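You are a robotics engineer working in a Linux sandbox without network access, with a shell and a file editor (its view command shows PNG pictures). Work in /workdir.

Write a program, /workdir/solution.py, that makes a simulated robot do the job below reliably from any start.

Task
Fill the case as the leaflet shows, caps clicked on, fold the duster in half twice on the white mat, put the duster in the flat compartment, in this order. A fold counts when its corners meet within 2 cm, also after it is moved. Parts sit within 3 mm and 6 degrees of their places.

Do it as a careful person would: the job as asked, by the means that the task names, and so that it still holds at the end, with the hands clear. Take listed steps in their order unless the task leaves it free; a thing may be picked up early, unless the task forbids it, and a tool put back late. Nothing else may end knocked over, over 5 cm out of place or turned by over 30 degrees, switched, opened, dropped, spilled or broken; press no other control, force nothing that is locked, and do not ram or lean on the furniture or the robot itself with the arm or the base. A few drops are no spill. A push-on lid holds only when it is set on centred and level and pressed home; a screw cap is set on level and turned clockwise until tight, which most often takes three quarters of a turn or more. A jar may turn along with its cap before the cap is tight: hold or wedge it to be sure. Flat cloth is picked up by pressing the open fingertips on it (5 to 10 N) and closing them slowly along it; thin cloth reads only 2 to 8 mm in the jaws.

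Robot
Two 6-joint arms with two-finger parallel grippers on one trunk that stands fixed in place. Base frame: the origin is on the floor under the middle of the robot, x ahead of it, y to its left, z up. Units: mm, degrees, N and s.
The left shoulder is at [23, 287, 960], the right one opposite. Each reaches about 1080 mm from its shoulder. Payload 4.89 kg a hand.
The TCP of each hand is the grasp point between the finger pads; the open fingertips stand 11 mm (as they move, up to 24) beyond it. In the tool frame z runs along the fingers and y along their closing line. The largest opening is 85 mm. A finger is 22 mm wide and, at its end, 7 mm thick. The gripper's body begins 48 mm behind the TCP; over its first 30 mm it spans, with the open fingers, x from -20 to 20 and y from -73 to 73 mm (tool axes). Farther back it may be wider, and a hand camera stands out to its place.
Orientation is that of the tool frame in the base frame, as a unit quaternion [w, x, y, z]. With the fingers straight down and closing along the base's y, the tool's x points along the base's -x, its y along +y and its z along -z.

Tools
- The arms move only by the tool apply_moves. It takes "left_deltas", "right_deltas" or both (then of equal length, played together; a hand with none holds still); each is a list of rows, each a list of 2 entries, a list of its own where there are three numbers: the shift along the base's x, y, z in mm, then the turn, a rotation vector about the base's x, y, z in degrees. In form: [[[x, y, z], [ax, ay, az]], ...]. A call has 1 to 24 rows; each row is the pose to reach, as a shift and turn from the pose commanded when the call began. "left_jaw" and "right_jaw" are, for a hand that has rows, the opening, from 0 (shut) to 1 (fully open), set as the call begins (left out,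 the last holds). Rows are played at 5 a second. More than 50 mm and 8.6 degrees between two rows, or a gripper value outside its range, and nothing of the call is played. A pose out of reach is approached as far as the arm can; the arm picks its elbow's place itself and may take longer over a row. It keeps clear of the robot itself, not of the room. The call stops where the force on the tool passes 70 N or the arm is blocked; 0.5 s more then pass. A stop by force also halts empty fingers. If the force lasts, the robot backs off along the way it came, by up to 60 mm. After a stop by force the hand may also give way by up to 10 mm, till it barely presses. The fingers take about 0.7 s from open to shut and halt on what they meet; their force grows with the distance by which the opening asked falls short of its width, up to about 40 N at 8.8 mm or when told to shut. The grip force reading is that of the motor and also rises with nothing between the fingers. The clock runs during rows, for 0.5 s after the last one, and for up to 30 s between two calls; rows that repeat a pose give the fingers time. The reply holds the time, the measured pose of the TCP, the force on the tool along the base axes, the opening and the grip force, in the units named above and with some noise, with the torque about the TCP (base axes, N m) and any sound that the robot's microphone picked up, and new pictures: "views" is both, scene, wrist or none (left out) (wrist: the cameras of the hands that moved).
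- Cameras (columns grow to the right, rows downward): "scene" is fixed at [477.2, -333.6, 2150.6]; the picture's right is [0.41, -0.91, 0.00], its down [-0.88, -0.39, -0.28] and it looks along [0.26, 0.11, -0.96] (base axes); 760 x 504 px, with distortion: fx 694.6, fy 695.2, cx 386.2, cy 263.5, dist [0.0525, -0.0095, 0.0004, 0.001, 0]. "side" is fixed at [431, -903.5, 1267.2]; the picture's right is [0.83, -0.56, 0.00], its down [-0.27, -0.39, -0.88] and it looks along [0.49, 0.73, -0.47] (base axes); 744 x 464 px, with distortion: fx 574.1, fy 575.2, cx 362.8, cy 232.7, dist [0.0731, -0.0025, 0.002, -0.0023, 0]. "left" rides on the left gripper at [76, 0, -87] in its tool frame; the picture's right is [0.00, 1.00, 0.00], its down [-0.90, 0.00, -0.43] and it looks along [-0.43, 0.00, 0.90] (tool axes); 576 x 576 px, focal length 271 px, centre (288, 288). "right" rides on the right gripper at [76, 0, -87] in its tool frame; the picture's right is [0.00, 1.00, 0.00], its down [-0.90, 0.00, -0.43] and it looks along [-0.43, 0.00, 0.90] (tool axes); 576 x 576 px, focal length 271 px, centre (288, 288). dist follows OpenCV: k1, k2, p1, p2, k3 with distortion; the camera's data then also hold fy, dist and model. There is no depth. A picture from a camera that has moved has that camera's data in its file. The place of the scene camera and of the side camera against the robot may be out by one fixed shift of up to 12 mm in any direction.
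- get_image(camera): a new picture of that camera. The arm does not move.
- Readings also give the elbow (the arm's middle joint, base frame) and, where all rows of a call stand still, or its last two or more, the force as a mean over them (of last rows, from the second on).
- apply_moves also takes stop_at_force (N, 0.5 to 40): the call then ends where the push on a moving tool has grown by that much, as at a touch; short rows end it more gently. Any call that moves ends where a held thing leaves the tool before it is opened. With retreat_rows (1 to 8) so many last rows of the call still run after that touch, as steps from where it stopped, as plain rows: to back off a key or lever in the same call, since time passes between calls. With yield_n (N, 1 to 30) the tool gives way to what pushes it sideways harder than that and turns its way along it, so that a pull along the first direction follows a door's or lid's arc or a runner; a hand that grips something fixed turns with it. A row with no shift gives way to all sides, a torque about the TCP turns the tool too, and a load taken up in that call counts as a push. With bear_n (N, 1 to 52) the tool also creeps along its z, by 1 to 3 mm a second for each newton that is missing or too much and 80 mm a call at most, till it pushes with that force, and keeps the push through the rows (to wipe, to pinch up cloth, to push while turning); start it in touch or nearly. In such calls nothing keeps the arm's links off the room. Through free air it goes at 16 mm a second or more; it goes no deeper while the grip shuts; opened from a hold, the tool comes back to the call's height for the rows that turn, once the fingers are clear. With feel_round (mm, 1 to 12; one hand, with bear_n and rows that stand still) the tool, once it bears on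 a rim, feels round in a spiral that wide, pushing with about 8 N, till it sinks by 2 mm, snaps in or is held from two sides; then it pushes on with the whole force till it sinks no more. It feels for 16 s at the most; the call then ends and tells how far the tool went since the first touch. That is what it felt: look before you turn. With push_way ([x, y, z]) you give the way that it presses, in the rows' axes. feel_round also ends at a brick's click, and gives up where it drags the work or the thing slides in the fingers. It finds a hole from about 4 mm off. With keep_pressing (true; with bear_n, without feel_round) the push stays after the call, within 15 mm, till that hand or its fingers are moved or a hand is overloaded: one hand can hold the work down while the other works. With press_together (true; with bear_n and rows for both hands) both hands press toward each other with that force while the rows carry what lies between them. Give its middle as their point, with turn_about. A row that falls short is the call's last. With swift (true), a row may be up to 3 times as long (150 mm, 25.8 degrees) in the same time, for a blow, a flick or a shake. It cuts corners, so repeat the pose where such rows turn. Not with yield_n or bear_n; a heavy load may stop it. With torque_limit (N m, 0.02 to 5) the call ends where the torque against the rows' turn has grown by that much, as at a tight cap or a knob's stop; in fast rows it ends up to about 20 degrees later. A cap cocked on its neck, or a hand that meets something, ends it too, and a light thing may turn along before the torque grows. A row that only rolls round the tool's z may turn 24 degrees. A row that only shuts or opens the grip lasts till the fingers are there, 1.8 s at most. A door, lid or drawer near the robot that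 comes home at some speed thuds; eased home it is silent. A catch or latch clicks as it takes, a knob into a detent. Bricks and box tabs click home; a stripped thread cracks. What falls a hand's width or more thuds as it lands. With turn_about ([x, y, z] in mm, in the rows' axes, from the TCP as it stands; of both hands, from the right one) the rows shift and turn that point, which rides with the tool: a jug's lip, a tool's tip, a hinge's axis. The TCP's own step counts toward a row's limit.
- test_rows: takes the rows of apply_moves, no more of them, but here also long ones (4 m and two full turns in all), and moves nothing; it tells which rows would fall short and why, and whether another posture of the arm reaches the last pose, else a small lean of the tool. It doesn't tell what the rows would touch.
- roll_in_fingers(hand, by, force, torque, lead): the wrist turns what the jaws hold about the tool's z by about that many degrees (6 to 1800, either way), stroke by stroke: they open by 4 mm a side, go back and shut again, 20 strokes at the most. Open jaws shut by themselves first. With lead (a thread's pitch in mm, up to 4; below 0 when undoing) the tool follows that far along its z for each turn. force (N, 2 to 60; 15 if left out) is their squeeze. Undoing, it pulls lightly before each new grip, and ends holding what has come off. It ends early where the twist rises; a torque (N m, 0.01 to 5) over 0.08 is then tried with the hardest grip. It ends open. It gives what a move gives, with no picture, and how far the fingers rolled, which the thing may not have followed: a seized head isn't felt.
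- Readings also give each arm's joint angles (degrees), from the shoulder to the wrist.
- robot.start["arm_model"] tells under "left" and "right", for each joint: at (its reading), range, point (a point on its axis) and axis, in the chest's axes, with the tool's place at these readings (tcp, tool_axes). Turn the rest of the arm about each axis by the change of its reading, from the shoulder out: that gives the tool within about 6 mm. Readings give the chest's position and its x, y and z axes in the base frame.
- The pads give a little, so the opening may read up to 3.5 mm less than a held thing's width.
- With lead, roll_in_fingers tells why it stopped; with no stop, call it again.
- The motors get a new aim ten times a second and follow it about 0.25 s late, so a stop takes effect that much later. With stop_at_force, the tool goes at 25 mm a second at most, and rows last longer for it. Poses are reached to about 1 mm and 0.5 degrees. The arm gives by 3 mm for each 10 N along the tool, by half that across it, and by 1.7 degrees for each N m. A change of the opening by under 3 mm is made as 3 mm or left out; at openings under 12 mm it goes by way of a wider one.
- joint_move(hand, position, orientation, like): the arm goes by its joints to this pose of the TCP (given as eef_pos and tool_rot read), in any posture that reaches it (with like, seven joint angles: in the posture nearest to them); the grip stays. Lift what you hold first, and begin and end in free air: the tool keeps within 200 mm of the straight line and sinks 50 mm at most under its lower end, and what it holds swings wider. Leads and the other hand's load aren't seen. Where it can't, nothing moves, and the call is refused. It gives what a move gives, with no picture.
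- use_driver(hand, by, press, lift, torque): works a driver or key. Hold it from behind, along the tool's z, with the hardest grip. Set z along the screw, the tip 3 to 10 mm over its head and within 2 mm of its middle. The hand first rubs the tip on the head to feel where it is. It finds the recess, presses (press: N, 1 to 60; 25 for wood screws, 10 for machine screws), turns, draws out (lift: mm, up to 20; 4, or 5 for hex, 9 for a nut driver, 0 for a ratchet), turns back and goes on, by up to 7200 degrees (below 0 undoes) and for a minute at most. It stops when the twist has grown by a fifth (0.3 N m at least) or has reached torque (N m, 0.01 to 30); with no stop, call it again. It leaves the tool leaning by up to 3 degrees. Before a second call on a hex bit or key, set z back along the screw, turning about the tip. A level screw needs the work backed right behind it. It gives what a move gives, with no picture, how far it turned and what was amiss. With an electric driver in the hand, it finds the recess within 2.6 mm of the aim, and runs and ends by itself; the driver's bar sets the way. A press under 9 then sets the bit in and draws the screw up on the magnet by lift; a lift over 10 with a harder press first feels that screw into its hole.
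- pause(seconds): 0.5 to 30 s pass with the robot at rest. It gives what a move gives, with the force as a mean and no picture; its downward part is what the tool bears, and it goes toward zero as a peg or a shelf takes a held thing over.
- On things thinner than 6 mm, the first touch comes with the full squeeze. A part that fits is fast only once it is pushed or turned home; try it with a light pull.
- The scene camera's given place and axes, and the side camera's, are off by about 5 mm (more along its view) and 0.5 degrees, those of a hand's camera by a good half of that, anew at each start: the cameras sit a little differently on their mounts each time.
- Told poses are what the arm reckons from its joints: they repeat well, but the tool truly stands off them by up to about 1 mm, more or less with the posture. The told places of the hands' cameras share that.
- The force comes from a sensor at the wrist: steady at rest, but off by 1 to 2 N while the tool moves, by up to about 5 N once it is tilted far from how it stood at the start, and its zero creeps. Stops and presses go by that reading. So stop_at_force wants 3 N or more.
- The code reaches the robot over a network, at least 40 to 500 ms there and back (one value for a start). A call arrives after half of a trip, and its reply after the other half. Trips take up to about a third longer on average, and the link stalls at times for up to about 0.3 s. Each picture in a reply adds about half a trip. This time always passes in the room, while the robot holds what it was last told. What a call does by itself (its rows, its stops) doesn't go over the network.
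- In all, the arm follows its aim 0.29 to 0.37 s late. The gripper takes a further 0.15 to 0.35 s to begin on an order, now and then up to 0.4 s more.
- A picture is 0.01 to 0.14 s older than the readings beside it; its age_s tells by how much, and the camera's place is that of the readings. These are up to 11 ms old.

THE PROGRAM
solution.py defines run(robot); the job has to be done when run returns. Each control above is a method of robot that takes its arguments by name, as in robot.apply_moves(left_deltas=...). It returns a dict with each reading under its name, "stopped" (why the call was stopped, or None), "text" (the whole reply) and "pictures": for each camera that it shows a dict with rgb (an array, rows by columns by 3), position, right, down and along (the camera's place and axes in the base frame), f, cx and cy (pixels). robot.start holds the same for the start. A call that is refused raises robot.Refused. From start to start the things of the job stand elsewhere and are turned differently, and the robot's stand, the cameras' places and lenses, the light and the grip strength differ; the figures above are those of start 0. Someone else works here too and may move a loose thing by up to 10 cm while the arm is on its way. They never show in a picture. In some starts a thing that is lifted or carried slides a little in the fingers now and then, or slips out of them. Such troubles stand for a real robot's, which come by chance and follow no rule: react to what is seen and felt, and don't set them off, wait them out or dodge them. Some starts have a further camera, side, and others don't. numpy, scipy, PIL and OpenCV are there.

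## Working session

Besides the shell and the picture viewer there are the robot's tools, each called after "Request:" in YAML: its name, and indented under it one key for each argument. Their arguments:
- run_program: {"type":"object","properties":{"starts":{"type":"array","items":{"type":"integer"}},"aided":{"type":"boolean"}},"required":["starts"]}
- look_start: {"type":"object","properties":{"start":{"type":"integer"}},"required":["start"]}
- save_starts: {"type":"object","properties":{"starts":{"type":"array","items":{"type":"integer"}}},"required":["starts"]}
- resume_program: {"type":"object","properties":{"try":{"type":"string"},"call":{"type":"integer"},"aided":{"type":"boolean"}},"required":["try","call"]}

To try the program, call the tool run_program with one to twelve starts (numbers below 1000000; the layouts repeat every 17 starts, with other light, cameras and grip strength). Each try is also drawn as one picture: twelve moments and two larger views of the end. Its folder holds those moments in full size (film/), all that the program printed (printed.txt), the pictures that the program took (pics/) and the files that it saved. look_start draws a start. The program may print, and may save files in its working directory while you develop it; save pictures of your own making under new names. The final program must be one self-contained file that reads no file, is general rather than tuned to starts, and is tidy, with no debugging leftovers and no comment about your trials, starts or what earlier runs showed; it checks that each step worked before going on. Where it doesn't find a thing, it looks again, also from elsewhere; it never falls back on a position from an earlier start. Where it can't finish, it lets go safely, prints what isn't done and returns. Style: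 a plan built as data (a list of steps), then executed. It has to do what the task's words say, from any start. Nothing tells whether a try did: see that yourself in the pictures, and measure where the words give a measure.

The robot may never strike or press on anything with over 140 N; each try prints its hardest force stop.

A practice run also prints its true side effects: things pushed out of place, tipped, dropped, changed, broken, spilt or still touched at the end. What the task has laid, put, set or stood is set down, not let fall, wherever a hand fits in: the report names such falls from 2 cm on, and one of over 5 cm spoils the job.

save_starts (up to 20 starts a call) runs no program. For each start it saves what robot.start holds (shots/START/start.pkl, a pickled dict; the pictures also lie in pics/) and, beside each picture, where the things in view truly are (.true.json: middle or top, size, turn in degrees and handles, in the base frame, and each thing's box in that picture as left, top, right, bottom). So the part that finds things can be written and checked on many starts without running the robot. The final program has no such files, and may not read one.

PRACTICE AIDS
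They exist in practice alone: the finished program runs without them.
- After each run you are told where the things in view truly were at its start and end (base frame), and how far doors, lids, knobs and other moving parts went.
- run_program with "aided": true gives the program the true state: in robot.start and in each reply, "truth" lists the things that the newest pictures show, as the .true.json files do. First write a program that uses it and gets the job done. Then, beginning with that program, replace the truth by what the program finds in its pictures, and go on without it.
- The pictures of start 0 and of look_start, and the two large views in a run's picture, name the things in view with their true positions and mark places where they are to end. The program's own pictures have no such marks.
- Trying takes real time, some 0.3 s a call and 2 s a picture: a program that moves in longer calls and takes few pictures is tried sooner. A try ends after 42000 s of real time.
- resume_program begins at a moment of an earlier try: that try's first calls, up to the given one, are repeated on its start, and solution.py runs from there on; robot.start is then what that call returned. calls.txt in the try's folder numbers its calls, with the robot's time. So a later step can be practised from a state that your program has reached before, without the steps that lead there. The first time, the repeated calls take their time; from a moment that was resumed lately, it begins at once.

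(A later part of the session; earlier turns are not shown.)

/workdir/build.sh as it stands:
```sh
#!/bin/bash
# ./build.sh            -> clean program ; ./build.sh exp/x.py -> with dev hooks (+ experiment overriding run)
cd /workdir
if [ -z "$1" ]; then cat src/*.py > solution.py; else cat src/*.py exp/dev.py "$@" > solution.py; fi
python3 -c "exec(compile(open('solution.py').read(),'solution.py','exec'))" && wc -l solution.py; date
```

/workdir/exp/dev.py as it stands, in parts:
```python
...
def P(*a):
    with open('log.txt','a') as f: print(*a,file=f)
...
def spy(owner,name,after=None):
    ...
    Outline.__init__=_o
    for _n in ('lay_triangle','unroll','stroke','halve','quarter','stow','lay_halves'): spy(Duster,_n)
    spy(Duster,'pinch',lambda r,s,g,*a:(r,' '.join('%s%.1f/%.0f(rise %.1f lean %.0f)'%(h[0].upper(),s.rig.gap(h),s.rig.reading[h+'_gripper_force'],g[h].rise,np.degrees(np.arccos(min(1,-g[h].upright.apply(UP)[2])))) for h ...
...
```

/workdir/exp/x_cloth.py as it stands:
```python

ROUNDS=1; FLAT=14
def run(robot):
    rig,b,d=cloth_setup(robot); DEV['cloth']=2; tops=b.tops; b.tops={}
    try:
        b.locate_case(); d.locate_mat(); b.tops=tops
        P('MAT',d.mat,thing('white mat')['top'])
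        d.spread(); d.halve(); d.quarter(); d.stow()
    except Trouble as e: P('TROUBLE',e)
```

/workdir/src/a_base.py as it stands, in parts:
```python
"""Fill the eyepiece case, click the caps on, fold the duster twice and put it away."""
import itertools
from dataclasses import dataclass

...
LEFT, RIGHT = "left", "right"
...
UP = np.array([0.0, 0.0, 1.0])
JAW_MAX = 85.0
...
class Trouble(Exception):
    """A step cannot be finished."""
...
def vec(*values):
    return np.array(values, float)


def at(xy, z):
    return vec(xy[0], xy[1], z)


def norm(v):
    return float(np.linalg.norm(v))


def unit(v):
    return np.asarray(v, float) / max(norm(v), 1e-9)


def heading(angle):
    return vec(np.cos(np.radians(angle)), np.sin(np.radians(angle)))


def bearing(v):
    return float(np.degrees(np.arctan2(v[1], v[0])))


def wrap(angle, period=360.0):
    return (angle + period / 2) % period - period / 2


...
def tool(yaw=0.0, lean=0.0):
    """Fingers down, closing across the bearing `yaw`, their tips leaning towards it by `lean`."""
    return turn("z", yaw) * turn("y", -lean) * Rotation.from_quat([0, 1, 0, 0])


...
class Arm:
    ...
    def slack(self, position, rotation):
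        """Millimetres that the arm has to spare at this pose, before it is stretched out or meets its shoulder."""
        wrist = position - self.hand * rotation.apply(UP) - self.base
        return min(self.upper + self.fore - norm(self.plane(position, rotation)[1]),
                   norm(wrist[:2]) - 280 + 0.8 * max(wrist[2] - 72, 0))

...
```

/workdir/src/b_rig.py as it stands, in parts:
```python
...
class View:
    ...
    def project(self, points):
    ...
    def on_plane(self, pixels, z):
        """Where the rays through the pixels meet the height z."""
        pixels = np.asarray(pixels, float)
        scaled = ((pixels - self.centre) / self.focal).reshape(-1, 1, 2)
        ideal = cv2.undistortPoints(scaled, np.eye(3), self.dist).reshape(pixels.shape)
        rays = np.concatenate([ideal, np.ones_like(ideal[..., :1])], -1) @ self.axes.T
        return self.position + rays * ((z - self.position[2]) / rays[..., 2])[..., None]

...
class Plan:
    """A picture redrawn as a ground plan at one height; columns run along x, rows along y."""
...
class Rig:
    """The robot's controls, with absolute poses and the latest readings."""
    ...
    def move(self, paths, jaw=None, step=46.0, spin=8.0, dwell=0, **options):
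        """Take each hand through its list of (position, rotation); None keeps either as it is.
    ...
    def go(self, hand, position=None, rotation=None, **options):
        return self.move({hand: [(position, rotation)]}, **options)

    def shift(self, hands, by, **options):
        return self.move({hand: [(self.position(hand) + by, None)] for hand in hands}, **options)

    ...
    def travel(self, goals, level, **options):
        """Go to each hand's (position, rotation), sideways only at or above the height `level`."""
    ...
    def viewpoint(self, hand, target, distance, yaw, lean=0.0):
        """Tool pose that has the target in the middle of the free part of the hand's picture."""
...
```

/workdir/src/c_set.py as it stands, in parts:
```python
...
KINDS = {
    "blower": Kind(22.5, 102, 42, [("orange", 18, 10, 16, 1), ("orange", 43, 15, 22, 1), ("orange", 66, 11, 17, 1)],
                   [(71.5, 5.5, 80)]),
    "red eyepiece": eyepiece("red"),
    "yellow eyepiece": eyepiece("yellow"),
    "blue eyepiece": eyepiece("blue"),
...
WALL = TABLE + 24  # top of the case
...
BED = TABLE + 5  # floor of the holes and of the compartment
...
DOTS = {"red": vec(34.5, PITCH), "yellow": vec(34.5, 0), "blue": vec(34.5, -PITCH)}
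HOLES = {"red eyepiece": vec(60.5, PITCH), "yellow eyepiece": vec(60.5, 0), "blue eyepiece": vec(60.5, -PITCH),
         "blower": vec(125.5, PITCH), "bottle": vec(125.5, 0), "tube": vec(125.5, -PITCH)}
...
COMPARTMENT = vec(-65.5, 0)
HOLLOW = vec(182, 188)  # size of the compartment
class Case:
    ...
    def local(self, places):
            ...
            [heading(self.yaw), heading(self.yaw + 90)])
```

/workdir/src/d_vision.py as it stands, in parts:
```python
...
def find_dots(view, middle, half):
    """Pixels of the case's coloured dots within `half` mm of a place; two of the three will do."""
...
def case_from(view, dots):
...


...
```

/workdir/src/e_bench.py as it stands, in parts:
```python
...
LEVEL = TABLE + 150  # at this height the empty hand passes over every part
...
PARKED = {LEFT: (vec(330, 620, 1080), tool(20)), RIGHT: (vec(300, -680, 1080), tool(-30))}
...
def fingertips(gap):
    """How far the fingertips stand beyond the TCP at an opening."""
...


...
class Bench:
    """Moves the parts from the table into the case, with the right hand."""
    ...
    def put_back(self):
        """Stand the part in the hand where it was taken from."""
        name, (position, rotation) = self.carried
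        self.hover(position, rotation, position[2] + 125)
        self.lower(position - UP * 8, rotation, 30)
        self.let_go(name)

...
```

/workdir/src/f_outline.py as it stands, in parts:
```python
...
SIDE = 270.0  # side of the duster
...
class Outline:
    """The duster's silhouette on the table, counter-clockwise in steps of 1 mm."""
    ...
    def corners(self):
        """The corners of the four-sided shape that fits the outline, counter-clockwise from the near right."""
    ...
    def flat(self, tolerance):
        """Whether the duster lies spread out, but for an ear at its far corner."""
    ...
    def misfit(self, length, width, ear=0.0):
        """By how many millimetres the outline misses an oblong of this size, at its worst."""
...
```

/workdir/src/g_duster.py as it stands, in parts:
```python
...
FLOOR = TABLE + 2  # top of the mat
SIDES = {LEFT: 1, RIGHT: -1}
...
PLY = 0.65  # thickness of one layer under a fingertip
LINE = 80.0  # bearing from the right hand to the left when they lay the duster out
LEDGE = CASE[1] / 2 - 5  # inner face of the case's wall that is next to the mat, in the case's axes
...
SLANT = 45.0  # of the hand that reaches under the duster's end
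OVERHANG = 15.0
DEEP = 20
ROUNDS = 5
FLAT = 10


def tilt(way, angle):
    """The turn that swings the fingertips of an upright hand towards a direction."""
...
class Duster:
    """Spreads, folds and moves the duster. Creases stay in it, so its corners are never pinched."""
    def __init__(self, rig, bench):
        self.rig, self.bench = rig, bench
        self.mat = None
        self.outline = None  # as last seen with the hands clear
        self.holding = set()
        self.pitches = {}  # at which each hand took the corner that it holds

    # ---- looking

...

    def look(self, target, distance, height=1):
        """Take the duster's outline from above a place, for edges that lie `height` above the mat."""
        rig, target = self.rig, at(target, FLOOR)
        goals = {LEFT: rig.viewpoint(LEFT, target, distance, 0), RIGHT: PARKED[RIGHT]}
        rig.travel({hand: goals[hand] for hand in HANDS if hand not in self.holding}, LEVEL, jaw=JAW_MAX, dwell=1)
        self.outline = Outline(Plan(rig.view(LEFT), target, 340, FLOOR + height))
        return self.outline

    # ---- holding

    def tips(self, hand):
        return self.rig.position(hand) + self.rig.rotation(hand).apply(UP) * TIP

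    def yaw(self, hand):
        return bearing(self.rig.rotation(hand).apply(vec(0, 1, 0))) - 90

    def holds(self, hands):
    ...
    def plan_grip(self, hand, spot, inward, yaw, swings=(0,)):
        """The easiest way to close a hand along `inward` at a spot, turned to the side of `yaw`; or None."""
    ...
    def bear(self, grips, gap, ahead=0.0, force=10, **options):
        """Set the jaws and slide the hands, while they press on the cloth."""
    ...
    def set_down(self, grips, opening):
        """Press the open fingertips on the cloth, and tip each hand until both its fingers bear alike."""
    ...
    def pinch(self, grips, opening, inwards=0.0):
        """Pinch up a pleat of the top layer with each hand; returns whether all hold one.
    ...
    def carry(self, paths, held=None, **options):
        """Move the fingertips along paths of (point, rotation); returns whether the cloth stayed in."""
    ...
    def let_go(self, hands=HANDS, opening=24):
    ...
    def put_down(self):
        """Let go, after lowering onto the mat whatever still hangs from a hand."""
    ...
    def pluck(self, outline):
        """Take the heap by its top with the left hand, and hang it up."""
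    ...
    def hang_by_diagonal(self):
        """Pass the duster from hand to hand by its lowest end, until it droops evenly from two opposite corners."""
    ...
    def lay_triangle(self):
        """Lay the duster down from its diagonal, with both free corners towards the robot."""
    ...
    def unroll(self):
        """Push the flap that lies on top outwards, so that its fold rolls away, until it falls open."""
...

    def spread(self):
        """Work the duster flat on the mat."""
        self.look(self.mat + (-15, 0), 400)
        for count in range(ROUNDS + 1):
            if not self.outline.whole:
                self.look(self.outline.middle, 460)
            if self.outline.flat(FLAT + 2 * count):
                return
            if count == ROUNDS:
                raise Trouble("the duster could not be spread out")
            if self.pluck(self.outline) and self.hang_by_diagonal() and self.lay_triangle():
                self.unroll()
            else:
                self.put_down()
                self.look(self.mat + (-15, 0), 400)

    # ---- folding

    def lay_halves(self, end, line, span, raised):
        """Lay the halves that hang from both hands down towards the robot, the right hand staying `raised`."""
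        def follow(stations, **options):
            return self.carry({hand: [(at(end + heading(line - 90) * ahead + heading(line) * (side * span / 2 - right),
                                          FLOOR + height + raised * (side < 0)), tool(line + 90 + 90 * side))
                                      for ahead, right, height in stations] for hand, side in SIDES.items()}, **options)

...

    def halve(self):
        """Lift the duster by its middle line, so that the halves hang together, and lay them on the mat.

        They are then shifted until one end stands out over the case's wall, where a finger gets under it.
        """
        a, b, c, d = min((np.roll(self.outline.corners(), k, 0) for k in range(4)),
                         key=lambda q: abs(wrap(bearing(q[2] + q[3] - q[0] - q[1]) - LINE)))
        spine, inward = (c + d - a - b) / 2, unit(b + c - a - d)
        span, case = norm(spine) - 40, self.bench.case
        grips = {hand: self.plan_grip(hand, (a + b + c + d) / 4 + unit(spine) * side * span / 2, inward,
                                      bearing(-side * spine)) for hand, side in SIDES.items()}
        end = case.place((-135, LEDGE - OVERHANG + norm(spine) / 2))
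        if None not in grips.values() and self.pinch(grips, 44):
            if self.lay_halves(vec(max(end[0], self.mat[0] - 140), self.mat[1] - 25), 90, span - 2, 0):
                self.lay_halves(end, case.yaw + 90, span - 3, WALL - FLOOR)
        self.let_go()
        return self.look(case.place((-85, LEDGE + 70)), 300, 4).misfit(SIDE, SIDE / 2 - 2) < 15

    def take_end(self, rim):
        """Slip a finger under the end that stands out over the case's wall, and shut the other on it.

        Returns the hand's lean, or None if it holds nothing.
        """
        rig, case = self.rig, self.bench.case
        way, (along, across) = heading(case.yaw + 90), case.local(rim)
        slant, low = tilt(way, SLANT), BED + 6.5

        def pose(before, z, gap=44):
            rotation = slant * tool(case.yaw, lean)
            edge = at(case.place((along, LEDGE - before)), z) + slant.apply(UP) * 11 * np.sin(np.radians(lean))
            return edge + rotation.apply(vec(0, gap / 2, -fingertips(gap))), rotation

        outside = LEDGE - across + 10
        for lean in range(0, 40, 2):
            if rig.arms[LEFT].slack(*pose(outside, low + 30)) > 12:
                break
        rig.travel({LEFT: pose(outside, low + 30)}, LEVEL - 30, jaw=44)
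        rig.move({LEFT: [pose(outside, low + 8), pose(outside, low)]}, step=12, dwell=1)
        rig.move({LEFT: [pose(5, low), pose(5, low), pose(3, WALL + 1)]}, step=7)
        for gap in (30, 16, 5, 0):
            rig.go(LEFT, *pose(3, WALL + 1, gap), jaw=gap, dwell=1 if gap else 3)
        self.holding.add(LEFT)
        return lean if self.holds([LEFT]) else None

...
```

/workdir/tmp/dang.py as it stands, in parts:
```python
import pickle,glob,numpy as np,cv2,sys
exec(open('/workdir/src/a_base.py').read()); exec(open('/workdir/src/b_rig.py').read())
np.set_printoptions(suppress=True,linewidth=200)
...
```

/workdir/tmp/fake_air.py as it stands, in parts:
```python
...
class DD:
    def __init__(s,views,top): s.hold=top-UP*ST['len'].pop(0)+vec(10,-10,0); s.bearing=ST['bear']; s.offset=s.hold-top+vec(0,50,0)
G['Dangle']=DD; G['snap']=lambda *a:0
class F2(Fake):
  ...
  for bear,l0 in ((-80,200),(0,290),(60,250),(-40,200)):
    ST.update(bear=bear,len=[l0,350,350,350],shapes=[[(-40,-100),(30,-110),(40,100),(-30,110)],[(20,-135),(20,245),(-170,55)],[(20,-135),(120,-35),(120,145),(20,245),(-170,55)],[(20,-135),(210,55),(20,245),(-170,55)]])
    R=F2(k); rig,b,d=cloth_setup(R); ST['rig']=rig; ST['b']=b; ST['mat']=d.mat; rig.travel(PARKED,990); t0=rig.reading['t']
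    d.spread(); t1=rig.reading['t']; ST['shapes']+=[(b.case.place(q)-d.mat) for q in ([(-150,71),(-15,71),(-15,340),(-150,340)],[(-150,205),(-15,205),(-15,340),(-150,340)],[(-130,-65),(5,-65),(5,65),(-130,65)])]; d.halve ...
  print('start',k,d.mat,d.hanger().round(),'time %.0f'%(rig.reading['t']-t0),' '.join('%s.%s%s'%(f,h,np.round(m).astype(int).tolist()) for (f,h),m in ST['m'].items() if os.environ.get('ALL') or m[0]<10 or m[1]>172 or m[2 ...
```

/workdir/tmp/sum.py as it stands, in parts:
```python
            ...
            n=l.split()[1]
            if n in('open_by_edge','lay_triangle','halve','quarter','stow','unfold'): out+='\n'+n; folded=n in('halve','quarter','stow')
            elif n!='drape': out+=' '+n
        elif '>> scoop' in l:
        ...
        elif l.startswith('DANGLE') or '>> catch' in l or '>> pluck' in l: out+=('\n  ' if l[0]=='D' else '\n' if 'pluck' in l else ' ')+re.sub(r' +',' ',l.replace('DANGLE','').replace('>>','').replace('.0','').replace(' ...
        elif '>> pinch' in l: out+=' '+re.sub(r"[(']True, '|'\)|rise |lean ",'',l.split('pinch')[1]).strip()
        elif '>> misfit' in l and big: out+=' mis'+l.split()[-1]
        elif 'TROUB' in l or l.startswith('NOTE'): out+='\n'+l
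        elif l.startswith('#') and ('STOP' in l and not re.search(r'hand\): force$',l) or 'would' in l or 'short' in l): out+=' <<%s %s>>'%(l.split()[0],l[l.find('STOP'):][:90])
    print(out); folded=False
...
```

View /workdir/tmp/m.png

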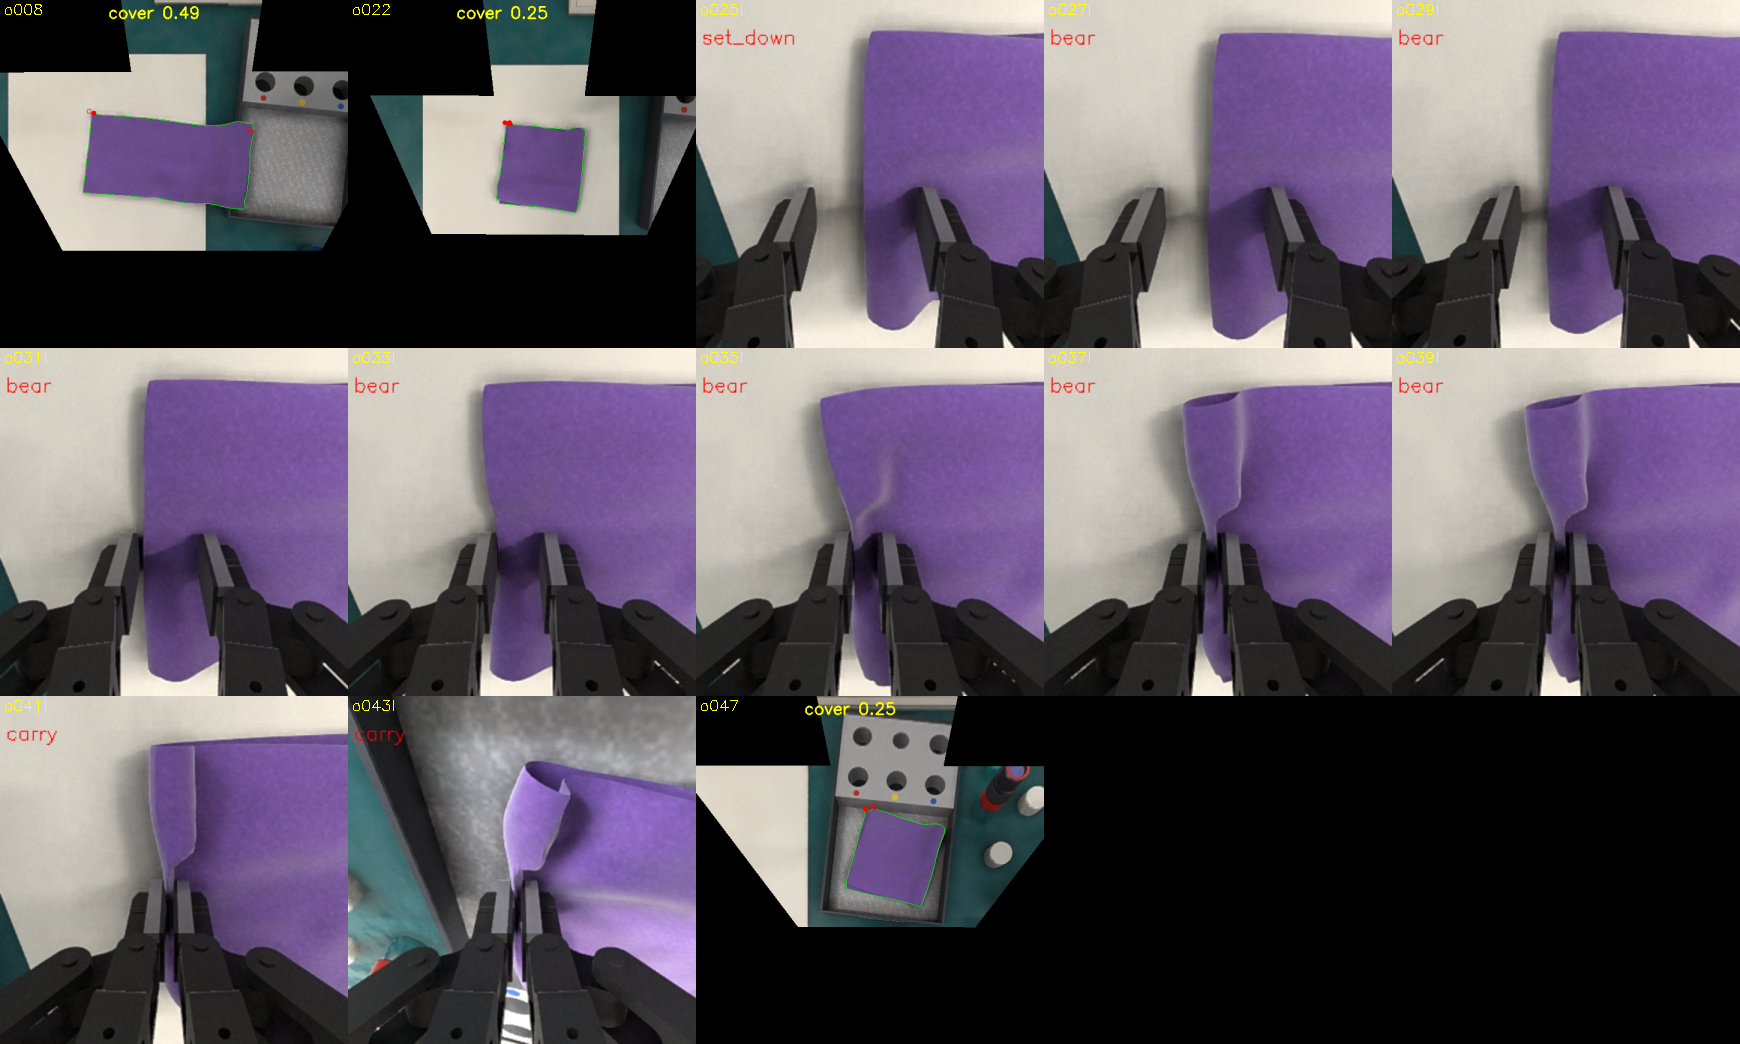

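```bash
cd /workdir && cp src/g_duster.py exp/old5_g_duster.py && python3 - <<'E'
s=open('src/g_duster.py').read()

s=s.replace("""OVERHANG = 15.0
DEEP = 20
ROUNDS = 5
FLAT = 10
""","""OVERHANG = 14.0  # of that end over the wall
ROUNDS = 9  # how often the duster is hung up and laid out, at the most
""")
s=s.replace("""        self.pitches = {}  # at which each hand took the corner that it holds
""","""        self.pitches = {}  # at which each hand took the corner that it holds
        self.rounds = 0
""")

old=s[s.index('    def look(self, target'):s.index('    # ---- holding')]
new='''    def view(self, target, distance):
        """A picture from above a place, with both hands empty and out of the way."""
        goals = {LEFT: self.rig.viewpoint(LEFT, at(target, FLOOR), distance, 0), RIGHT: PARKED[RIGHT]}
        self.rig.travel(goals, LEVEL, jaw=JAW_MAX, dwell=1)
        return self.rig.view(LEFT)

    def look(self, target, distance, height=1):
        """Take the duster's outline from above a place, for edges that lie `height` above the mat."""
        self.outline = Outline(Plan(self.view(target, distance), target, 340, FLOOR + height))
        return self.outline

    def find(self):
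        """Take the duster's outline wherever it lies."""
        for place in (self.mat + (-15, 0), self.bench.case.place(COMPARTMENT), self.mat + (0, 220), self.mat + (150, 0)):
            with contextlib.suppress(Trouble):
                return self.outline if self.look(place, 400).whole else self.look(self.outline.middle, 460)
        raise Trouble("the duster was not found")

    def follow_case(self, view=None):
        """Measure the case anew, in a picture at hand if that shows its dots."""
        middle = self.bench.case.place(DOTS["yellow"])
        dots = view and find_dots(view, middle, 60)
        for distance in (270, 420):
            if len(dots or ()) < 3:
                view = self.view(middle - (40, 0), distance)
                dots = find_dots(view, middle, 200)
        if not dots:
            raise Trouble("the case is no longer in sight")
        self.bench.case = case_from(view, dots)
        return self.bench.case

'''
s=s.replace(old,new)

old=s[s.index('    def spread(self):'):s.index('    # ---- folding')]
new='''    def spread(self):
        """Work the duster flat on the mat."""
        self.put_down()
        self.find()
        while not (self.outline.flat(11 + self.rounds) and norm(self.outline.middle - self.mat) < 110):
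            self.rounds += 1
            if self.rounds > ROUNDS:
                raise Trouble("the duster could not be spread out")
            if self.pluck(self.outline) and self.hang_by_diagonal() and self.lay_triangle():
                self.unroll()
            else:
                self.put_down()
                self.find()

'''
s=s.replace(old,new)

old=s[s.index('    def halve(self):'):s.index('    def take_end(self')]
new='''    def halve(self):
        """Lift the duster by its middle line, so that the halves hang together, and lay them on the mat.

        They are then shifted until one end stands out over the case's wall, where a finger gets under it.
        """
        case = self.follow_case()
        a, b, c, d = min((np.roll(self.outline.corners(), k, 0) for k in range(4)),
                         key=lambda q: abs(wrap(bearing(q[2] + q[3] - q[0] - q[1]) - LINE)))
        spine, inward = (c + d - a - b) / 2, unit(b + c - a - d)
        span = norm(spine) - 40
        grips = {hand: self.plan_grip(hand, (a + b + c + d) / 4 + unit(spine) * side * span / 2, inward,
                                      bearing(-side * spine)) for hand, side in SIDES.items()}
        end = case.place((-135, LEDGE - OVERHANG + norm(spine) / 2))
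        if not (all(grips.values()) and self.pinch(grips, 44)
                and self.lay_halves(vec(max(end[0], self.mat[0] - 140), self.mat[1] - 25), 90, span - 2, 0)
                and self.lay_halves(end, case.yaw + 90, span - 3, WALL - FLOOR)):
            raise Trouble("the duster slipped from the fingers")
        self.let_go()
        self.check_halves()

    def check_halves(self):
        if self.look(self.bench.case.place((-85, LEDGE + 70)), 300, 4).misfit(SIDE - 2, SIDE / 2 - 3) > 13:
            raise Trouble("the halves do not lie on each other")

'''
s=s.replace(old,new)

old=s[s.index('    def take_end(self'):]
new='''    def take_end(self):
        """Slip a finger under the end that stands out over the case's wall, and shut the other on it.

        Returns the hand's lean.
        """
        rig, view = self.rig, self.outline.plan.view
        a, b = self.outline.corners()[:2]
        case, rim = self.follow_case(view), view.on_plane(view.project(at(b + (a - b) * 0.45, FLOOR + 4)), WALL)
        (along, across), slant, low = case.local(rim), tilt(heading(case.yaw + 90), SLANT), BED + 6.5
        if not (5 < LEDGE - across < 45 and abs(along - COMPARTMENT[0]) < 50):
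            raise Trouble("the duster's end does not lie on the wall")

        def pose(before, z, gap=44):
            rotation = slant * tool(case.yaw, lean)
            edge = at(case.place((along, LEDGE - before)), z) - slant.apply(UP) * 11 * np.sin(np.radians(lean))
            return edge + rotation.apply(vec(0, gap / 2, -fingertips(gap))), rotation

        outside = LEDGE - across + 10
        for lean in range(0, 40, 2):
            if rig.arms[LEFT].slack(*pose(outside, low + 30)) > 12:
                break
        rig.travel({LEFT: pose(outside, low + 30)}, LEVEL - 30, jaw=44)
        rig.move({LEFT: [pose(outside, low + 8), pose(outside, low)]}, step=12, dwell=1)
        rig.move({LEFT: [pose(5, low), pose(5, low), pose(3, WALL + 1)]}, step=7)
        for gap in (30, 16, 5, 0):
            rig.go(LEFT, *pose(3, WALL + 1, gap), jaw=gap, dwell=1 if gap else 3)
        self.holding.add(LEFT)
        return lean

    def quarter(self):
        """Take the end that lies on the wall by its faces, and fold it over onto the other end."""
        rig, lean = self.rig, self.take_end()
        if rig.gap(LEFT) < 1.3:
            self.let_go(opening=30)
            self.check_halves()
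            lean = self.take_end()
        c, d = self.outline.corners()[2:]
        first = self.bench.case.yaw + 90
        swing = wrap(bearing(c - d) + 90 - first)
        way = heading(first + swing)
        start, end = self.tips(LEFT)[:2], c + (d - c) * 0.45 - way * 7
        arc = ((0.08, 58, 30), (0.25, 84, 8), (0.48, 96, -12), (0.72, 80, -32), (0.91, 44, -45), (1, 11, -45))
        path = [(at(start + (end - start) * f, FLOOR + z),
                 tilt(heading(first + swing * f), angle) * tool(first + swing * f - 90, lean * max(1 - 1.4 * f, 0)))
                for f, z, angle in arc]
        if not (self.holds([LEFT]) and self.carry({LEFT: path}, step=28, dwell=1)):
            raise Trouble("the duster's end slipped from the fingers")
        rig.shift([LEFT], rig.rotation(LEFT).apply(vec(0, -10, 0)), jaw=20, dwell=2)
        rig.shift([LEFT], at(way * 36, 8), step=12)
        self.let_go()
        self.check_quarters((c + d) / 2 - way * 60, 4)

    def check_quarters(self, place, height):
        if self.look(place, 240, height).misfit(SIDE / 2, SIDE / 2) > 13:
            raise Trouble("the quarters do not lie on each other")

    def take_fold(self, depth):
        """Pin the folded duster `depth` inside its second fold, and sweep that fold up with the other finger."""
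        a, b = self.outline.corners()[:2]
        inward, opening = heading(bearing(b - a) + 90), 44
        grip = self.plan_grip(LEFT, (a + b) / 2 + inward * (depth - opening / 2), inward, bearing(inward) - 90)
        if not grip:
            raise Trouble("the duster lies where no hand fits in")
        grip.rise = 4 * PLY
        if not self.set_down({LEFT: grip}, opening):
            return False
        grip.rise -= 0.3
        for gap in (36, 28, 20, 12, 5, 0):
            self.bear({LEFT: grip}, gap, (opening - gap) / 2, dwell=1 if gap else 3)
        self.carry({LEFT: [(at(self.tips(LEFT)[:2] - inward * 6, FLOOR + 12), grip.upright)]}, step=6, dwell=3)
        return self.rig.gap(LEFT) > 2.2

    def stow(self):
        """Draw the folded duster by its second fold into the compartment."""
        case = self.follow_case()
        for depth in (23, 27, 31):
            if self.take_fold(depth):
                break
            self.let_go(opening=14)
            self.check_quarters(self.outline.middle, 4)
        else:
            raise Trouble("the folded duster could not be taken up")
        self.carry({LEFT: [(at(case.place(COMPARTMENT + (-7, aside)), z), tool(case.yaw))
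                           for aside, z in ((150, FLOOR + 45), (0, FLOOR + 45), (-50, BED + 10))]}, step=20)
        self.let_go(opening=14)
        self.check_quarters(case.place(COMPARTMENT), 7)
        if (np.abs(self.follow_case(self.outline.plan.view).local(self.outline.points) - COMPARTMENT) > HOLLOW / 2 + 2).any():
            raise Trouble("the duster does not lie inside the compartment")
'''
s=s.replace(old,new)
open('src/g_duster.py','w').write(s)
s=open('src/a_base.py').read()
s=s.replace("import itertools\n","import contextlib\nimport itertools\n")
open('src/a_base.py','w').write(s)
E
grep -n 'slant.apply(UP) \* 11' exp/old5_g_duster.py src/g_duster.py
cat > src/z_plan.py <<'E'


# ---------------------------------------------------------------- the job

@dataclass
class Step:
    """One step of the job. Its action checks its own work, and raises Trouble where that is amiss."""
    label: str
    worker: str
    action: str
    arguments: tuple = ()
    back_to: str = ""  # the step from which to go on after such trouble


SPREAD = "spread the duster"
PLAN = [
    Step("find the case", "bench", "locate_case"),
    Step("find the parts", "bench", "survey"),
    Step("put the tube in", "bench", "seat", ("tube",)),
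    Step("put the bottle in", "bench", "seat", ("bottle",)),
    Step("put the blower in", "bench", "seat", ("blower",)),
    Step("put the blue eyepiece in", "bench", "seat", ("blue eyepiece",)),
    Step("put the yellow eyepiece in", "bench", "seat", ("yellow eyepiece",)),
    Step("put the red eyepiece in", "bench", "seat", ("red eyepiece",)),
    Step("cap the bottle", "bench", "cap", ("teal cap", "bottle")),
    Step("cap the tube", "bench", "cap", ("green cap", "tube")),
    Step("cap the blue eyepiece", "bench", "cap", ("white cap", "blue eyepiece")),
    Step("cap the yellow eyepiece", "bench", "cap", ("white cap", "yellow eyepiece")),
    Step("cap the red eyepiece", "bench", "cap", ("white cap", "red eyepiece")),
    Step("find the mat", "duster", "locate_mat"),
    Step(SPREAD, "duster", "spread", back_to=SPREAD),
    Step("fold the duster in half", "duster", "halve", back_to=SPREAD),
    Step("fold it in half again", "duster", "quarter", back_to=SPREAD),
    Step("put it in the compartment", "duster", "stow", back_to=SPREAD),
]
RETRIES = 7


def run(robot):
    rig = Rig(robot)
    bench = Bench(rig)
    duster = Duster(rig, bench)
    workers, labels = {"bench": bench, "duster": duster}, [step.label for step in PLAN]
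    index, retries = 0, RETRIES
    while index < len(PLAN):
        step = PLAN[index]
        try:
            getattr(workers[step.worker], step.action)(*step.arguments)
            index += 1
        except (Trouble, robot.Refused) as trouble:
            print(f"Could not {step.label}: {trouble}.")
            if not (step.back_to and retries):
                break
            index, retries = labels.index(step.back_to), retries - 1
    for finish in (bench.put_back, duster.put_down, lambda: rig.travel(PARKED, LEVEL + 100)):
        with contextlib.suppress(robot.Refused):
            finish()
    print("Not done: " + "; ".join(labels[index:]) if labels[index:] else "Done.")
E
python3 - <<'E'
s=open('/workdir/src/e_bench.py').read()
s=s.replace('''        """Stand the part in the hand where it was taken from."""
        name, (position, rotation) = self.carried
''','''        """Stand the part in the hand, if any, where it was taken from."""
        if not self.carried:
            return
        name, (position, rotation) = self.carried
''')
open('/workdir/src/e_bench.py','w').write(s)
E
```

```text
exp/old5_g_duster.py:399:            edge = at(case.place((along, LEDGE - before)), z) + slant.apply(UP) * 11 * np.sin(np.radians(lean))
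src/g_duster.py:428:            edge = at(case.place((along, LEDGE - before)), z) - slant.apply(UP) * 11 * np.sin(np.radians(lean))
```

```bash
cd /workdir && python3 - <<'E'
s=open('src/g_duster.py').read()
s=s.replace("z) - slant.apply(UP) * 11","z) + slant.apply(UP) * 11")
s=s.replace("ROUNDS = 9  # how often the duster is hung up and laid out, at the most\n","")
old=s[s.index('    def spread(self):'):s.index('    # ---- folding')]
new='''    def lies_flat(self):
        return self.outline.flat(11 + self.rounds) and norm(self.outline.middle - self.mat - (10, 30)) < 70

    def spread(self):
        """Work the duster flat on the mat."""
        self.put_down()
        self.find()
        if self.lies_flat():
            return
        self.rounds += 1
        if not (self.pluck(self.outline) and self.hang_by_diagonal() and self.lay_triangle()):
            raise Trouble("it slipped from the fingers")
        self.unroll()
        if not self.lies_flat():
            raise Trouble("it does not lie flat")

'''
s=s.replace(old,new)
s=s.replace("        self.rounds = 0\n","        self.rounds = 0  # how often the duster has been hung up and laid out\n")
open('src/g_duster.py','w').write(s)
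s=open('src/z_plan.py').read()
s=s.replace("RETRIES = 7","RETRIES = 9")
open('src/z_plan.py','w').write(s)

s=open('exp/dev.py').read()
s=s.replace("for _n in ('lay_triangle','unroll','stroke','halve','quarter','stow','lay_halves'): spy(Duster,_n)","""for _n in ('spread','lay_triangle','unroll','stroke','halve','quarter','stow','lay_halves'): spy(Duster,_n)
    spy(Duster,'take_end',lambda r,s:'lean %d L%.1f/%.0f'%(r,s.rig.gap(LEFT),s.rig.reading['left_gripper_force']))
    spy(Duster,'take_fold',lambda r,s,d:'%s D%d L%.1f/%.0f'%(r,d,s.rig.gap(LEFT),s.rig.reading['left_gripper_force']))
    spy(Duster,'follow_case',lambda r,s,*a:(r.middle.round(1),round(r.yaw,1)))
    _lm=Duster.locate_mat
    def _m(s): DEV['cloth']=2; P('===== locate_mat'); return _lm(s)
    Duster.locate_mat=_m
    _pr=print
    def print(*a,**k):
        if 'file' in k: return _pr(*a,**k)
        P('NOTE',*a); _pr(*a)""")
open('exp/dev.py','w').write(s)
open('exp/x_cloth.py','w').write('''
RETRIES=1
def _tops(s):
    s.tops={n:BED+KINDS[n].height+3 for n in HOLES}
Bench.pretend=_tops
PLAN=PLAN[:1]+[Step('pretend','bench','pretend')]+PLAN[13:]
''')
open('exp/x_full.py','w').write('''
RETRIES=1
''')
s=open('tmp/sum.py').read()
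s=s.replace("if n in('open_by_edge','lay_triangle','halve','quarter','stow','unfold'): out+='\\n'+n; folded=n in('halve','quarter','stow')","if n in('spread','lay_triangle','halve','quarter','stow'): out+='\\n'+n; folded=n in('halve','quarter','stow')")
s=s.replace("        elif '>> pinch' in l:","        elif '>> take_' in l: out+=' '+l.split('>> ')[1]\n        elif '>> pinch' in l:")
s=s.replace("or 'would' in l or 'short' in l): out+=' <<%s %s>>'%(l.split()[0],l[l.find('STOP'):][:90])","or 'would' in l or 'short' in l or 'leant' in l or 'reach' in l): out+=' <<%s %s>>'%(l.split()[0],re.split(r' z\\d+ | g[\\d./]+ (?=[a-zA-Z]{3})',l)[-1][:70])")
open('tmp/sum.py','w').write(s)
s=open('tmp/fake_air.py').read()
s=s.replace("G['Dangle']=DD;","G['Dangle']=DD; Duster.follow_case=lambda s,*a:s.bench.case; Duster.lies_flat=lambda s:s.outline.cover>0.9; Outline.misfit=lambda *a:0; Rig.gap=(lambda g:lambda s,h:max(g(s,h),3))(Rig.gap); Duster.find=lambda s:s.look(s.mat,400);")
s=s.replace("[(20,-135),(20,245),(-170,55)],[(20,-135),(120,-35),(120,145),(20,245),(-170,55)],[(20,-135),(210,55),(20,245),(-170,55)]","[(15,-160),(15,220),(-175,30)],[(15,-160),(115,-60),(115,120),(15,220),(-175,30)],[(15,-160),(205,30),(15,220),(-175,30)]")
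s=s.replace("[(-150,71),(-15,71),(-15,340),(-150,340)]","[(-150,76),(-15,76),(-15,340),(-150,340)]")
open('tmp/fake_air.py','w').write(s)
E
./build.sh exp/x_full.py && python3 tmp/fake_air.py 0 1 2 3 6 8 9 10 11 14 15 16 2>&1 | tail -14 | cut -c1-330
```

```text
1777 solution.py
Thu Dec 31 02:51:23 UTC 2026
start 0 [840. 150.] [ 743.  125. 1533.] time 177 let_go.r[49,73,0,10,1017,5,119] lay_halves.r[31,72,8,3,1014,5,122] take_end.l[12,22,1,50,938,-3,110] quarter.l[38,20,5,44,941,10,124]
start 1 [690. 300.] [ 640.  165. 1562.] time 178 let_go.r[94,59,0,9,1013,5,129] lay_halves.r[33,63,9,0,1014,5,129] take_end.l[137,46,7,35,953,-4,112]
start 2 [740. 250.] [ 670.  165. 1562.] time 178 let_go.r[84,64,0,9,1014,5,123] lay_halves.r[32,63,9,1,1014,5,123] take_end.l[69,40,6,38,953,-4,105]
start 3 [440.  50.] [ 640.  130. 1562.] time 177 catch.r[40,58,13,49,971,99,272] let_go.r[88,70,0,9,1016,5,153] lay_halves.r[88,73,10,0,1014,5,154] take_end.l[59,67,4,22,953,-4,108]
start 6 [540. 150.] [ 640.  150. 1562.] time 176 let_go.r[253,64,0,9,1014,5,143] lay_halves.r[215,68,10,0,1014,5,143] take_end.l[94,57,5,29,953,-4,110]
start 8 [790. 300.] [ 714.  157. 1535.] time 180 let_go.r[33,62,0,10,1004,5,117] lay_halves.r[31,62,9,3,1010,5,119] take_end.l[96,30,5,41,953,-4,105]
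start 9 [740. 200.] [ 670.  165. 1562.] time 177 let_go.r[112,67,0,9,1015,5,127] lay_halves.r[36,70,9,0,1014,5,127] take_end.l[13,46,6,36,953,-4,100]
start 10 [740. 150.] [ 670.  150. 1562.] time 177 let_go.r[138,70,0,9,1016,5,129] lay_halves.r[46,74,9,0,1014,5,129] take_end.l[10,43,5,43,950,-3,98] quarter.l[49,38,5,45,941,10,136]
start 11 [790. 300.] [ 714.  157. 1535.] time 180 let_go.r[33,62,0,10,1004,5,120] lay_halves.r[31,64,9,3,1010,5,120] take_end.l[91,40,6,38,953,-4,107]
start 14 [790. 300.] [ 714.  157. 1535.] time 180 let_go.r[33,62,0,10,1004,5,119] lay_halves.r[31,61,9,3,1010,5,119] take_end.l[99,36,6,40,953,-4,107]
start 15 [790. 200.] [ 714.  157. 1535.] time 178 let_go.r[69,68,0,9,1015,5,126] lay_halves.r[32,68,9,1,1014,5,126] take_end.l[19,43,6,37,953,-4,101]
start 16 [690. 200.] [ 640.  165. 1562.] time 177 let_go.r[154,65,0,9,1015,5,134] lay_halves.r[95,69,9,0,1014,5,134] take_end.l[69,51,6,33,953,-4,108]
```

Request:
run_program:
  starts: [3,8,10]
  aided: true

```text
start 3: the program ran to its end; ended at 680 s after 333 calls; force stops 1, the hardest at 106 N; side effects: none; picture: runs/056_start3/film.png
truly, at the start (base frame, mm): eyepiece case middle [439.0, -255.0, 752.0], turned -91.0 degrees; red eyepiece middle [278.0, -502.0, 771.0], turned 65.0 degrees; yellow eyepiece middle [303.0, -421.0, 771.0], turned 76.0 degrees; blue eyepiece middle [548.0, -505.0, 771.0], turned -3.0 degrees; brass extender tube middle [525.0, -675.0, 779.0], turned 109.0 degrees; lens fluid bottle middle [374.0, -527.0, 780.0], turned -168.0 degrees; orange dust blower middle [556.0, -400.0, 791.0], turned 8.0 degrees; white eye cap middle [278.0, -614.0, 747.0], turned 65.0 degrees; white eye cap middle [421.0, -416.0, 747.0], turned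 -45.0 degrees; white eye cap middle [537.0, -598.0, 747.0], turned 60.0 degrees; green tube cap middle [354.0, -639.0, 747.0], turned -96.0 degrees; teal bottle cap middle [486.0, -424.0, 747.0], turned -134.0 degrees; duster middle [394.0, 60.0, 760.0], its own corners [[372.0, 137.0, 743.0], [425.0, 61.0, 743.0], [471.0, -49.0, 747.0], [354.0, 43.0, 743.0]], 25% lying open; white mat top [440.0, 50.0, 742.0], turned -90.0 degrees; flat compartment top [374.0, -253.0, 745.0], turned -91.0 degrees; finned lamp block middle [410.0, -1010.0, 762.0], turned -90.0 degrees
truly, at the end (base frame, mm): eyepiece case middle [440.0, -255.0, 752.0], turned -91.0 degrees; red eyepiece middle [501.0, -195.0, 776.0], turned 112.0 degrees; yellow eyepiece middle [500.0, -257.0, 776.0], turned 113.0 degrees; blue eyepiece middle [498.0, -318.0, 776.0], turned 29.0 degrees; brass extender tube middle [563.0, -320.0, 784.0], turned 149.0 degrees; lens fluid bottle middle [565.0, -258.0, 785.0], turned -96.0 degrees; orange dust blower middle [566.0, -196.0, 796.0], turned -43.0 degrees; white eye cap middle [501.0, -195.0, 803.0], turned 141.0 degrees; white eye cap middle [500.0, -257.0, 803.0], turned -9.0 degrees; white eye cap middle [498.0, -318.0, 803.0], turned 112.0 degrees; green tube cap middle [563.0, -320.0, 819.0], turned -49.0 degrees; teal bottle cap middle [565.0, -258.0, 821.0], turned -116.0 degrees; duster middle [401.0, 83.0, 749.0], its own corners [[438.0, -113.0, 746.0], [318.0, 66.0, 748.0], [446.0, 274.0, 750.0], [328.0, 111.0, 749.0]], 40% lying open; white mat top [440.0, 50.0, 742.0], turned -90.0 degrees; flat compartment top [374.0, -254.0, 745.0], turned -91.0 degrees
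Could not spread the duster: it does not lie flat.
Could not spread the duster: it does not lie flat.
Not done: spread the duster; fold the duster in half; fold it in half again; put it in the compartment

start 8: the program ran to its end; ended at 738 s after 379 calls; force stops 0; side effects: none; picture: runs/056_start8/film.png
truly, at the start (base frame, mm): eyepiece case middle [778.0, -8.0, 752.0], turned -98.0 degrees; red eyepiece middle [693.0, -170.0, 771.0], turned 148.0 degrees; yellow eyepiece middle [942.0, -425.0, 771.0], turned 131.0 degrees; blue eyepiece middle [887.0, -346.0, 771.0], turned 104.0 degrees; brass extender tube middle [955.0, -285.0, 779.0], turned 138.0 degrees; lens fluid bottle middle [837.0, -223.0, 780.0], turned 67.0 degrees; orange dust blower middle [934.0, -205.0, 791.0], turned 51.0 degrees; white eye cap middle [659.0, -235.0, 747.0], turned -163.0 degrees; white eye cap middle [731.0, -316.0, 747.0], turned 76.0 degrees; white eye cap middle [808.0, -393.0, 747.0], turned -76.0 degrees; green tube cap middle [806.0, -300.0, 747.0], turned -114.0 degrees; teal bottle cap middle [830.0, -163.0, 747.0], turned -12.0 degrees; duster middle [790.0, 306.0, 758.0], its own corners [[768.0, 382.0, 743.0], [790.0, 315.0, 742.0], [845.0, 188.0, 743.0], [824.0, 320.0, 747.0]], 19% lying open; white mat top [790.0, 300.0, 742.0], turned -90.0 degrees; flat compartment top [712.0, 1.0, 745.0], turned -98.0 degrees
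truly, at the end (base frame, mm): eyepiece case middle [778.0, -7.0, 752.0], turned -98.0 degrees; red eyepiece middle [846.0, 46.0, 776.0], turned 164.0 degrees; yellow eyepiece middle [838.0, -16.0, 776.0], turned 165.0 degrees; blue eyepiece middle [829.0, -77.0, 776.0], turned 137.0 degrees; brass extender tube middle [894.0, -86.0, 784.0], turned 150.0 degrees; lens fluid bottle middle [902.0, -25.0, 785.0], turned 112.0 degrees; orange dust blower middle [911.0, 37.0, 796.0], turned 89.0 degrees; white eye cap middle [829.0, -77.0, 803.0], turned -149.0 degrees; white eye cap middle [846.0, 46.0, 803.0], turned 96.0 degrees; white eye cap middle [838.0, -16.0, 803.0], turned -51.0 degrees; green tube cap middle [894.0, -86.0, 819.0], turned -103.0 degrees; teal bottle cap middle [902.0, -25.0, 821.0], turned -5.0 degrees; duster middle [707.0, 10.0, 748.0], its own corners [[778.0, 66.0, 747.0], [777.0, 71.0, 750.0], [773.0, 68.0, 761.0], [775.0, 65.0, 746.0]], 25% lying open; white mat top [790.0, 300.0, 742.0], turned -90.0 degrees; flat compartment top [713.0, 2.0, 745.0], turned -98.0 degrees
Done.

start 10: the program ran to its end; ended at 626 s after 309 calls; force stops 1, the hardest at 102 N; side effects: none; picture: runs/056_start10/film.png
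truly, at the start (base frame, mm): eyepiece case middle [785.0, -162.0, 752.0], turned -90.0 degrees; red eyepiece middle [930.0, -386.0, 771.0], turned 65.0 degrees; yellow eyepiece middle [661.0, -308.0, 771.0], turned -5.0 degrees; blue eyepiece middle [703.0, -570.0, 771.0], turned 89.0 degrees; brass extender tube middle [857.0, -371.0, 779.0], turned -101.0 degrees; lens fluid bottle middle [814.0, -453.0, 780.0], turned -164.0 degrees; orange dust blower middle [783.0, -373.0, 791.0], turned 38.0 degrees; white eye cap middle [751.0, -495.0, 747.0], turned 127.0 degrees; white eye cap middle [836.0, -548.0, 747.0], turned -102.0 degrees; white eye cap middle [690.0, -380.0, 747.0], turned 172.0 degrees; green tube cap middle [630.0, -485.0, 747.0], turned 118.0 degrees; teal bottle cap middle [591.0, -547.0, 747.0], turned 75.0 degrees; duster middle [702.0, 163.0, 757.0], its own corners [[712.0, 248.0, 743.0], [718.0, 173.0, 742.0], [721.0, 38.0, 743.0], [657.0, 149.0, 754.0]], 20% lying open; white mat top [740.0, 150.0, 742.0], turned -90.0 degrees; flat compartment top [719.0, -161.0, 745.0], turned -90.0 degrees
truly, at the end (base frame, mm): eyepiece case middle [785.0, -162.0, 752.0], turned -91.0 degrees; red eyepiece middle [846.0, -101.0, 776.0], turned 109.0 degrees; yellow eyepiece middle [845.0, -162.0, 776.0], turned 31.0 degrees; blue eyepiece middle [844.0, -225.0, 776.0], turned 117.0 degrees; brass extender tube middle [909.0, -225.0, 784.0], turned -84.0 degrees; lens fluid bottle middle [910.0, -163.0, 785.0], turned -105.0 degrees; orange dust blower middle [911.0, -101.0, 796.0], turned 17.0 degrees; white eye cap middle [845.0, -162.0, 803.0], turned 174.0 degrees; white eye cap middle [846.0, -101.0, 803.0], turned -50.0 degrees; white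 eye cap middle [844.0, -225.0, 803.0], turned -154.0 degrees; green tube cap middle [909.0, -225.0, 819.0], turned 130.0 degrees; teal bottle cap middle [910.0, -163.0, 821.0], turned 105.0 degrees; duster middle [748.0, 186.0, 749.0], its own corners [[706.0, 10.0, 755.0], [749.0, 177.0, 774.0], [751.0, 367.0, 741.0], [616.0, 218.0, 743.0]], 52% lying open; white mat top [740.0, 150.0, 742.0], turned -90.0 degrees; flat compartment top [719.0, -161.0, 745.0], turned -91.0 degrees
Could not spread the duster: it does not lie flat.
Could not spread the duster: it does not lie flat.
Not done: spread the duster; fold the duster in half; fold it in half again; put it in the compartment
```

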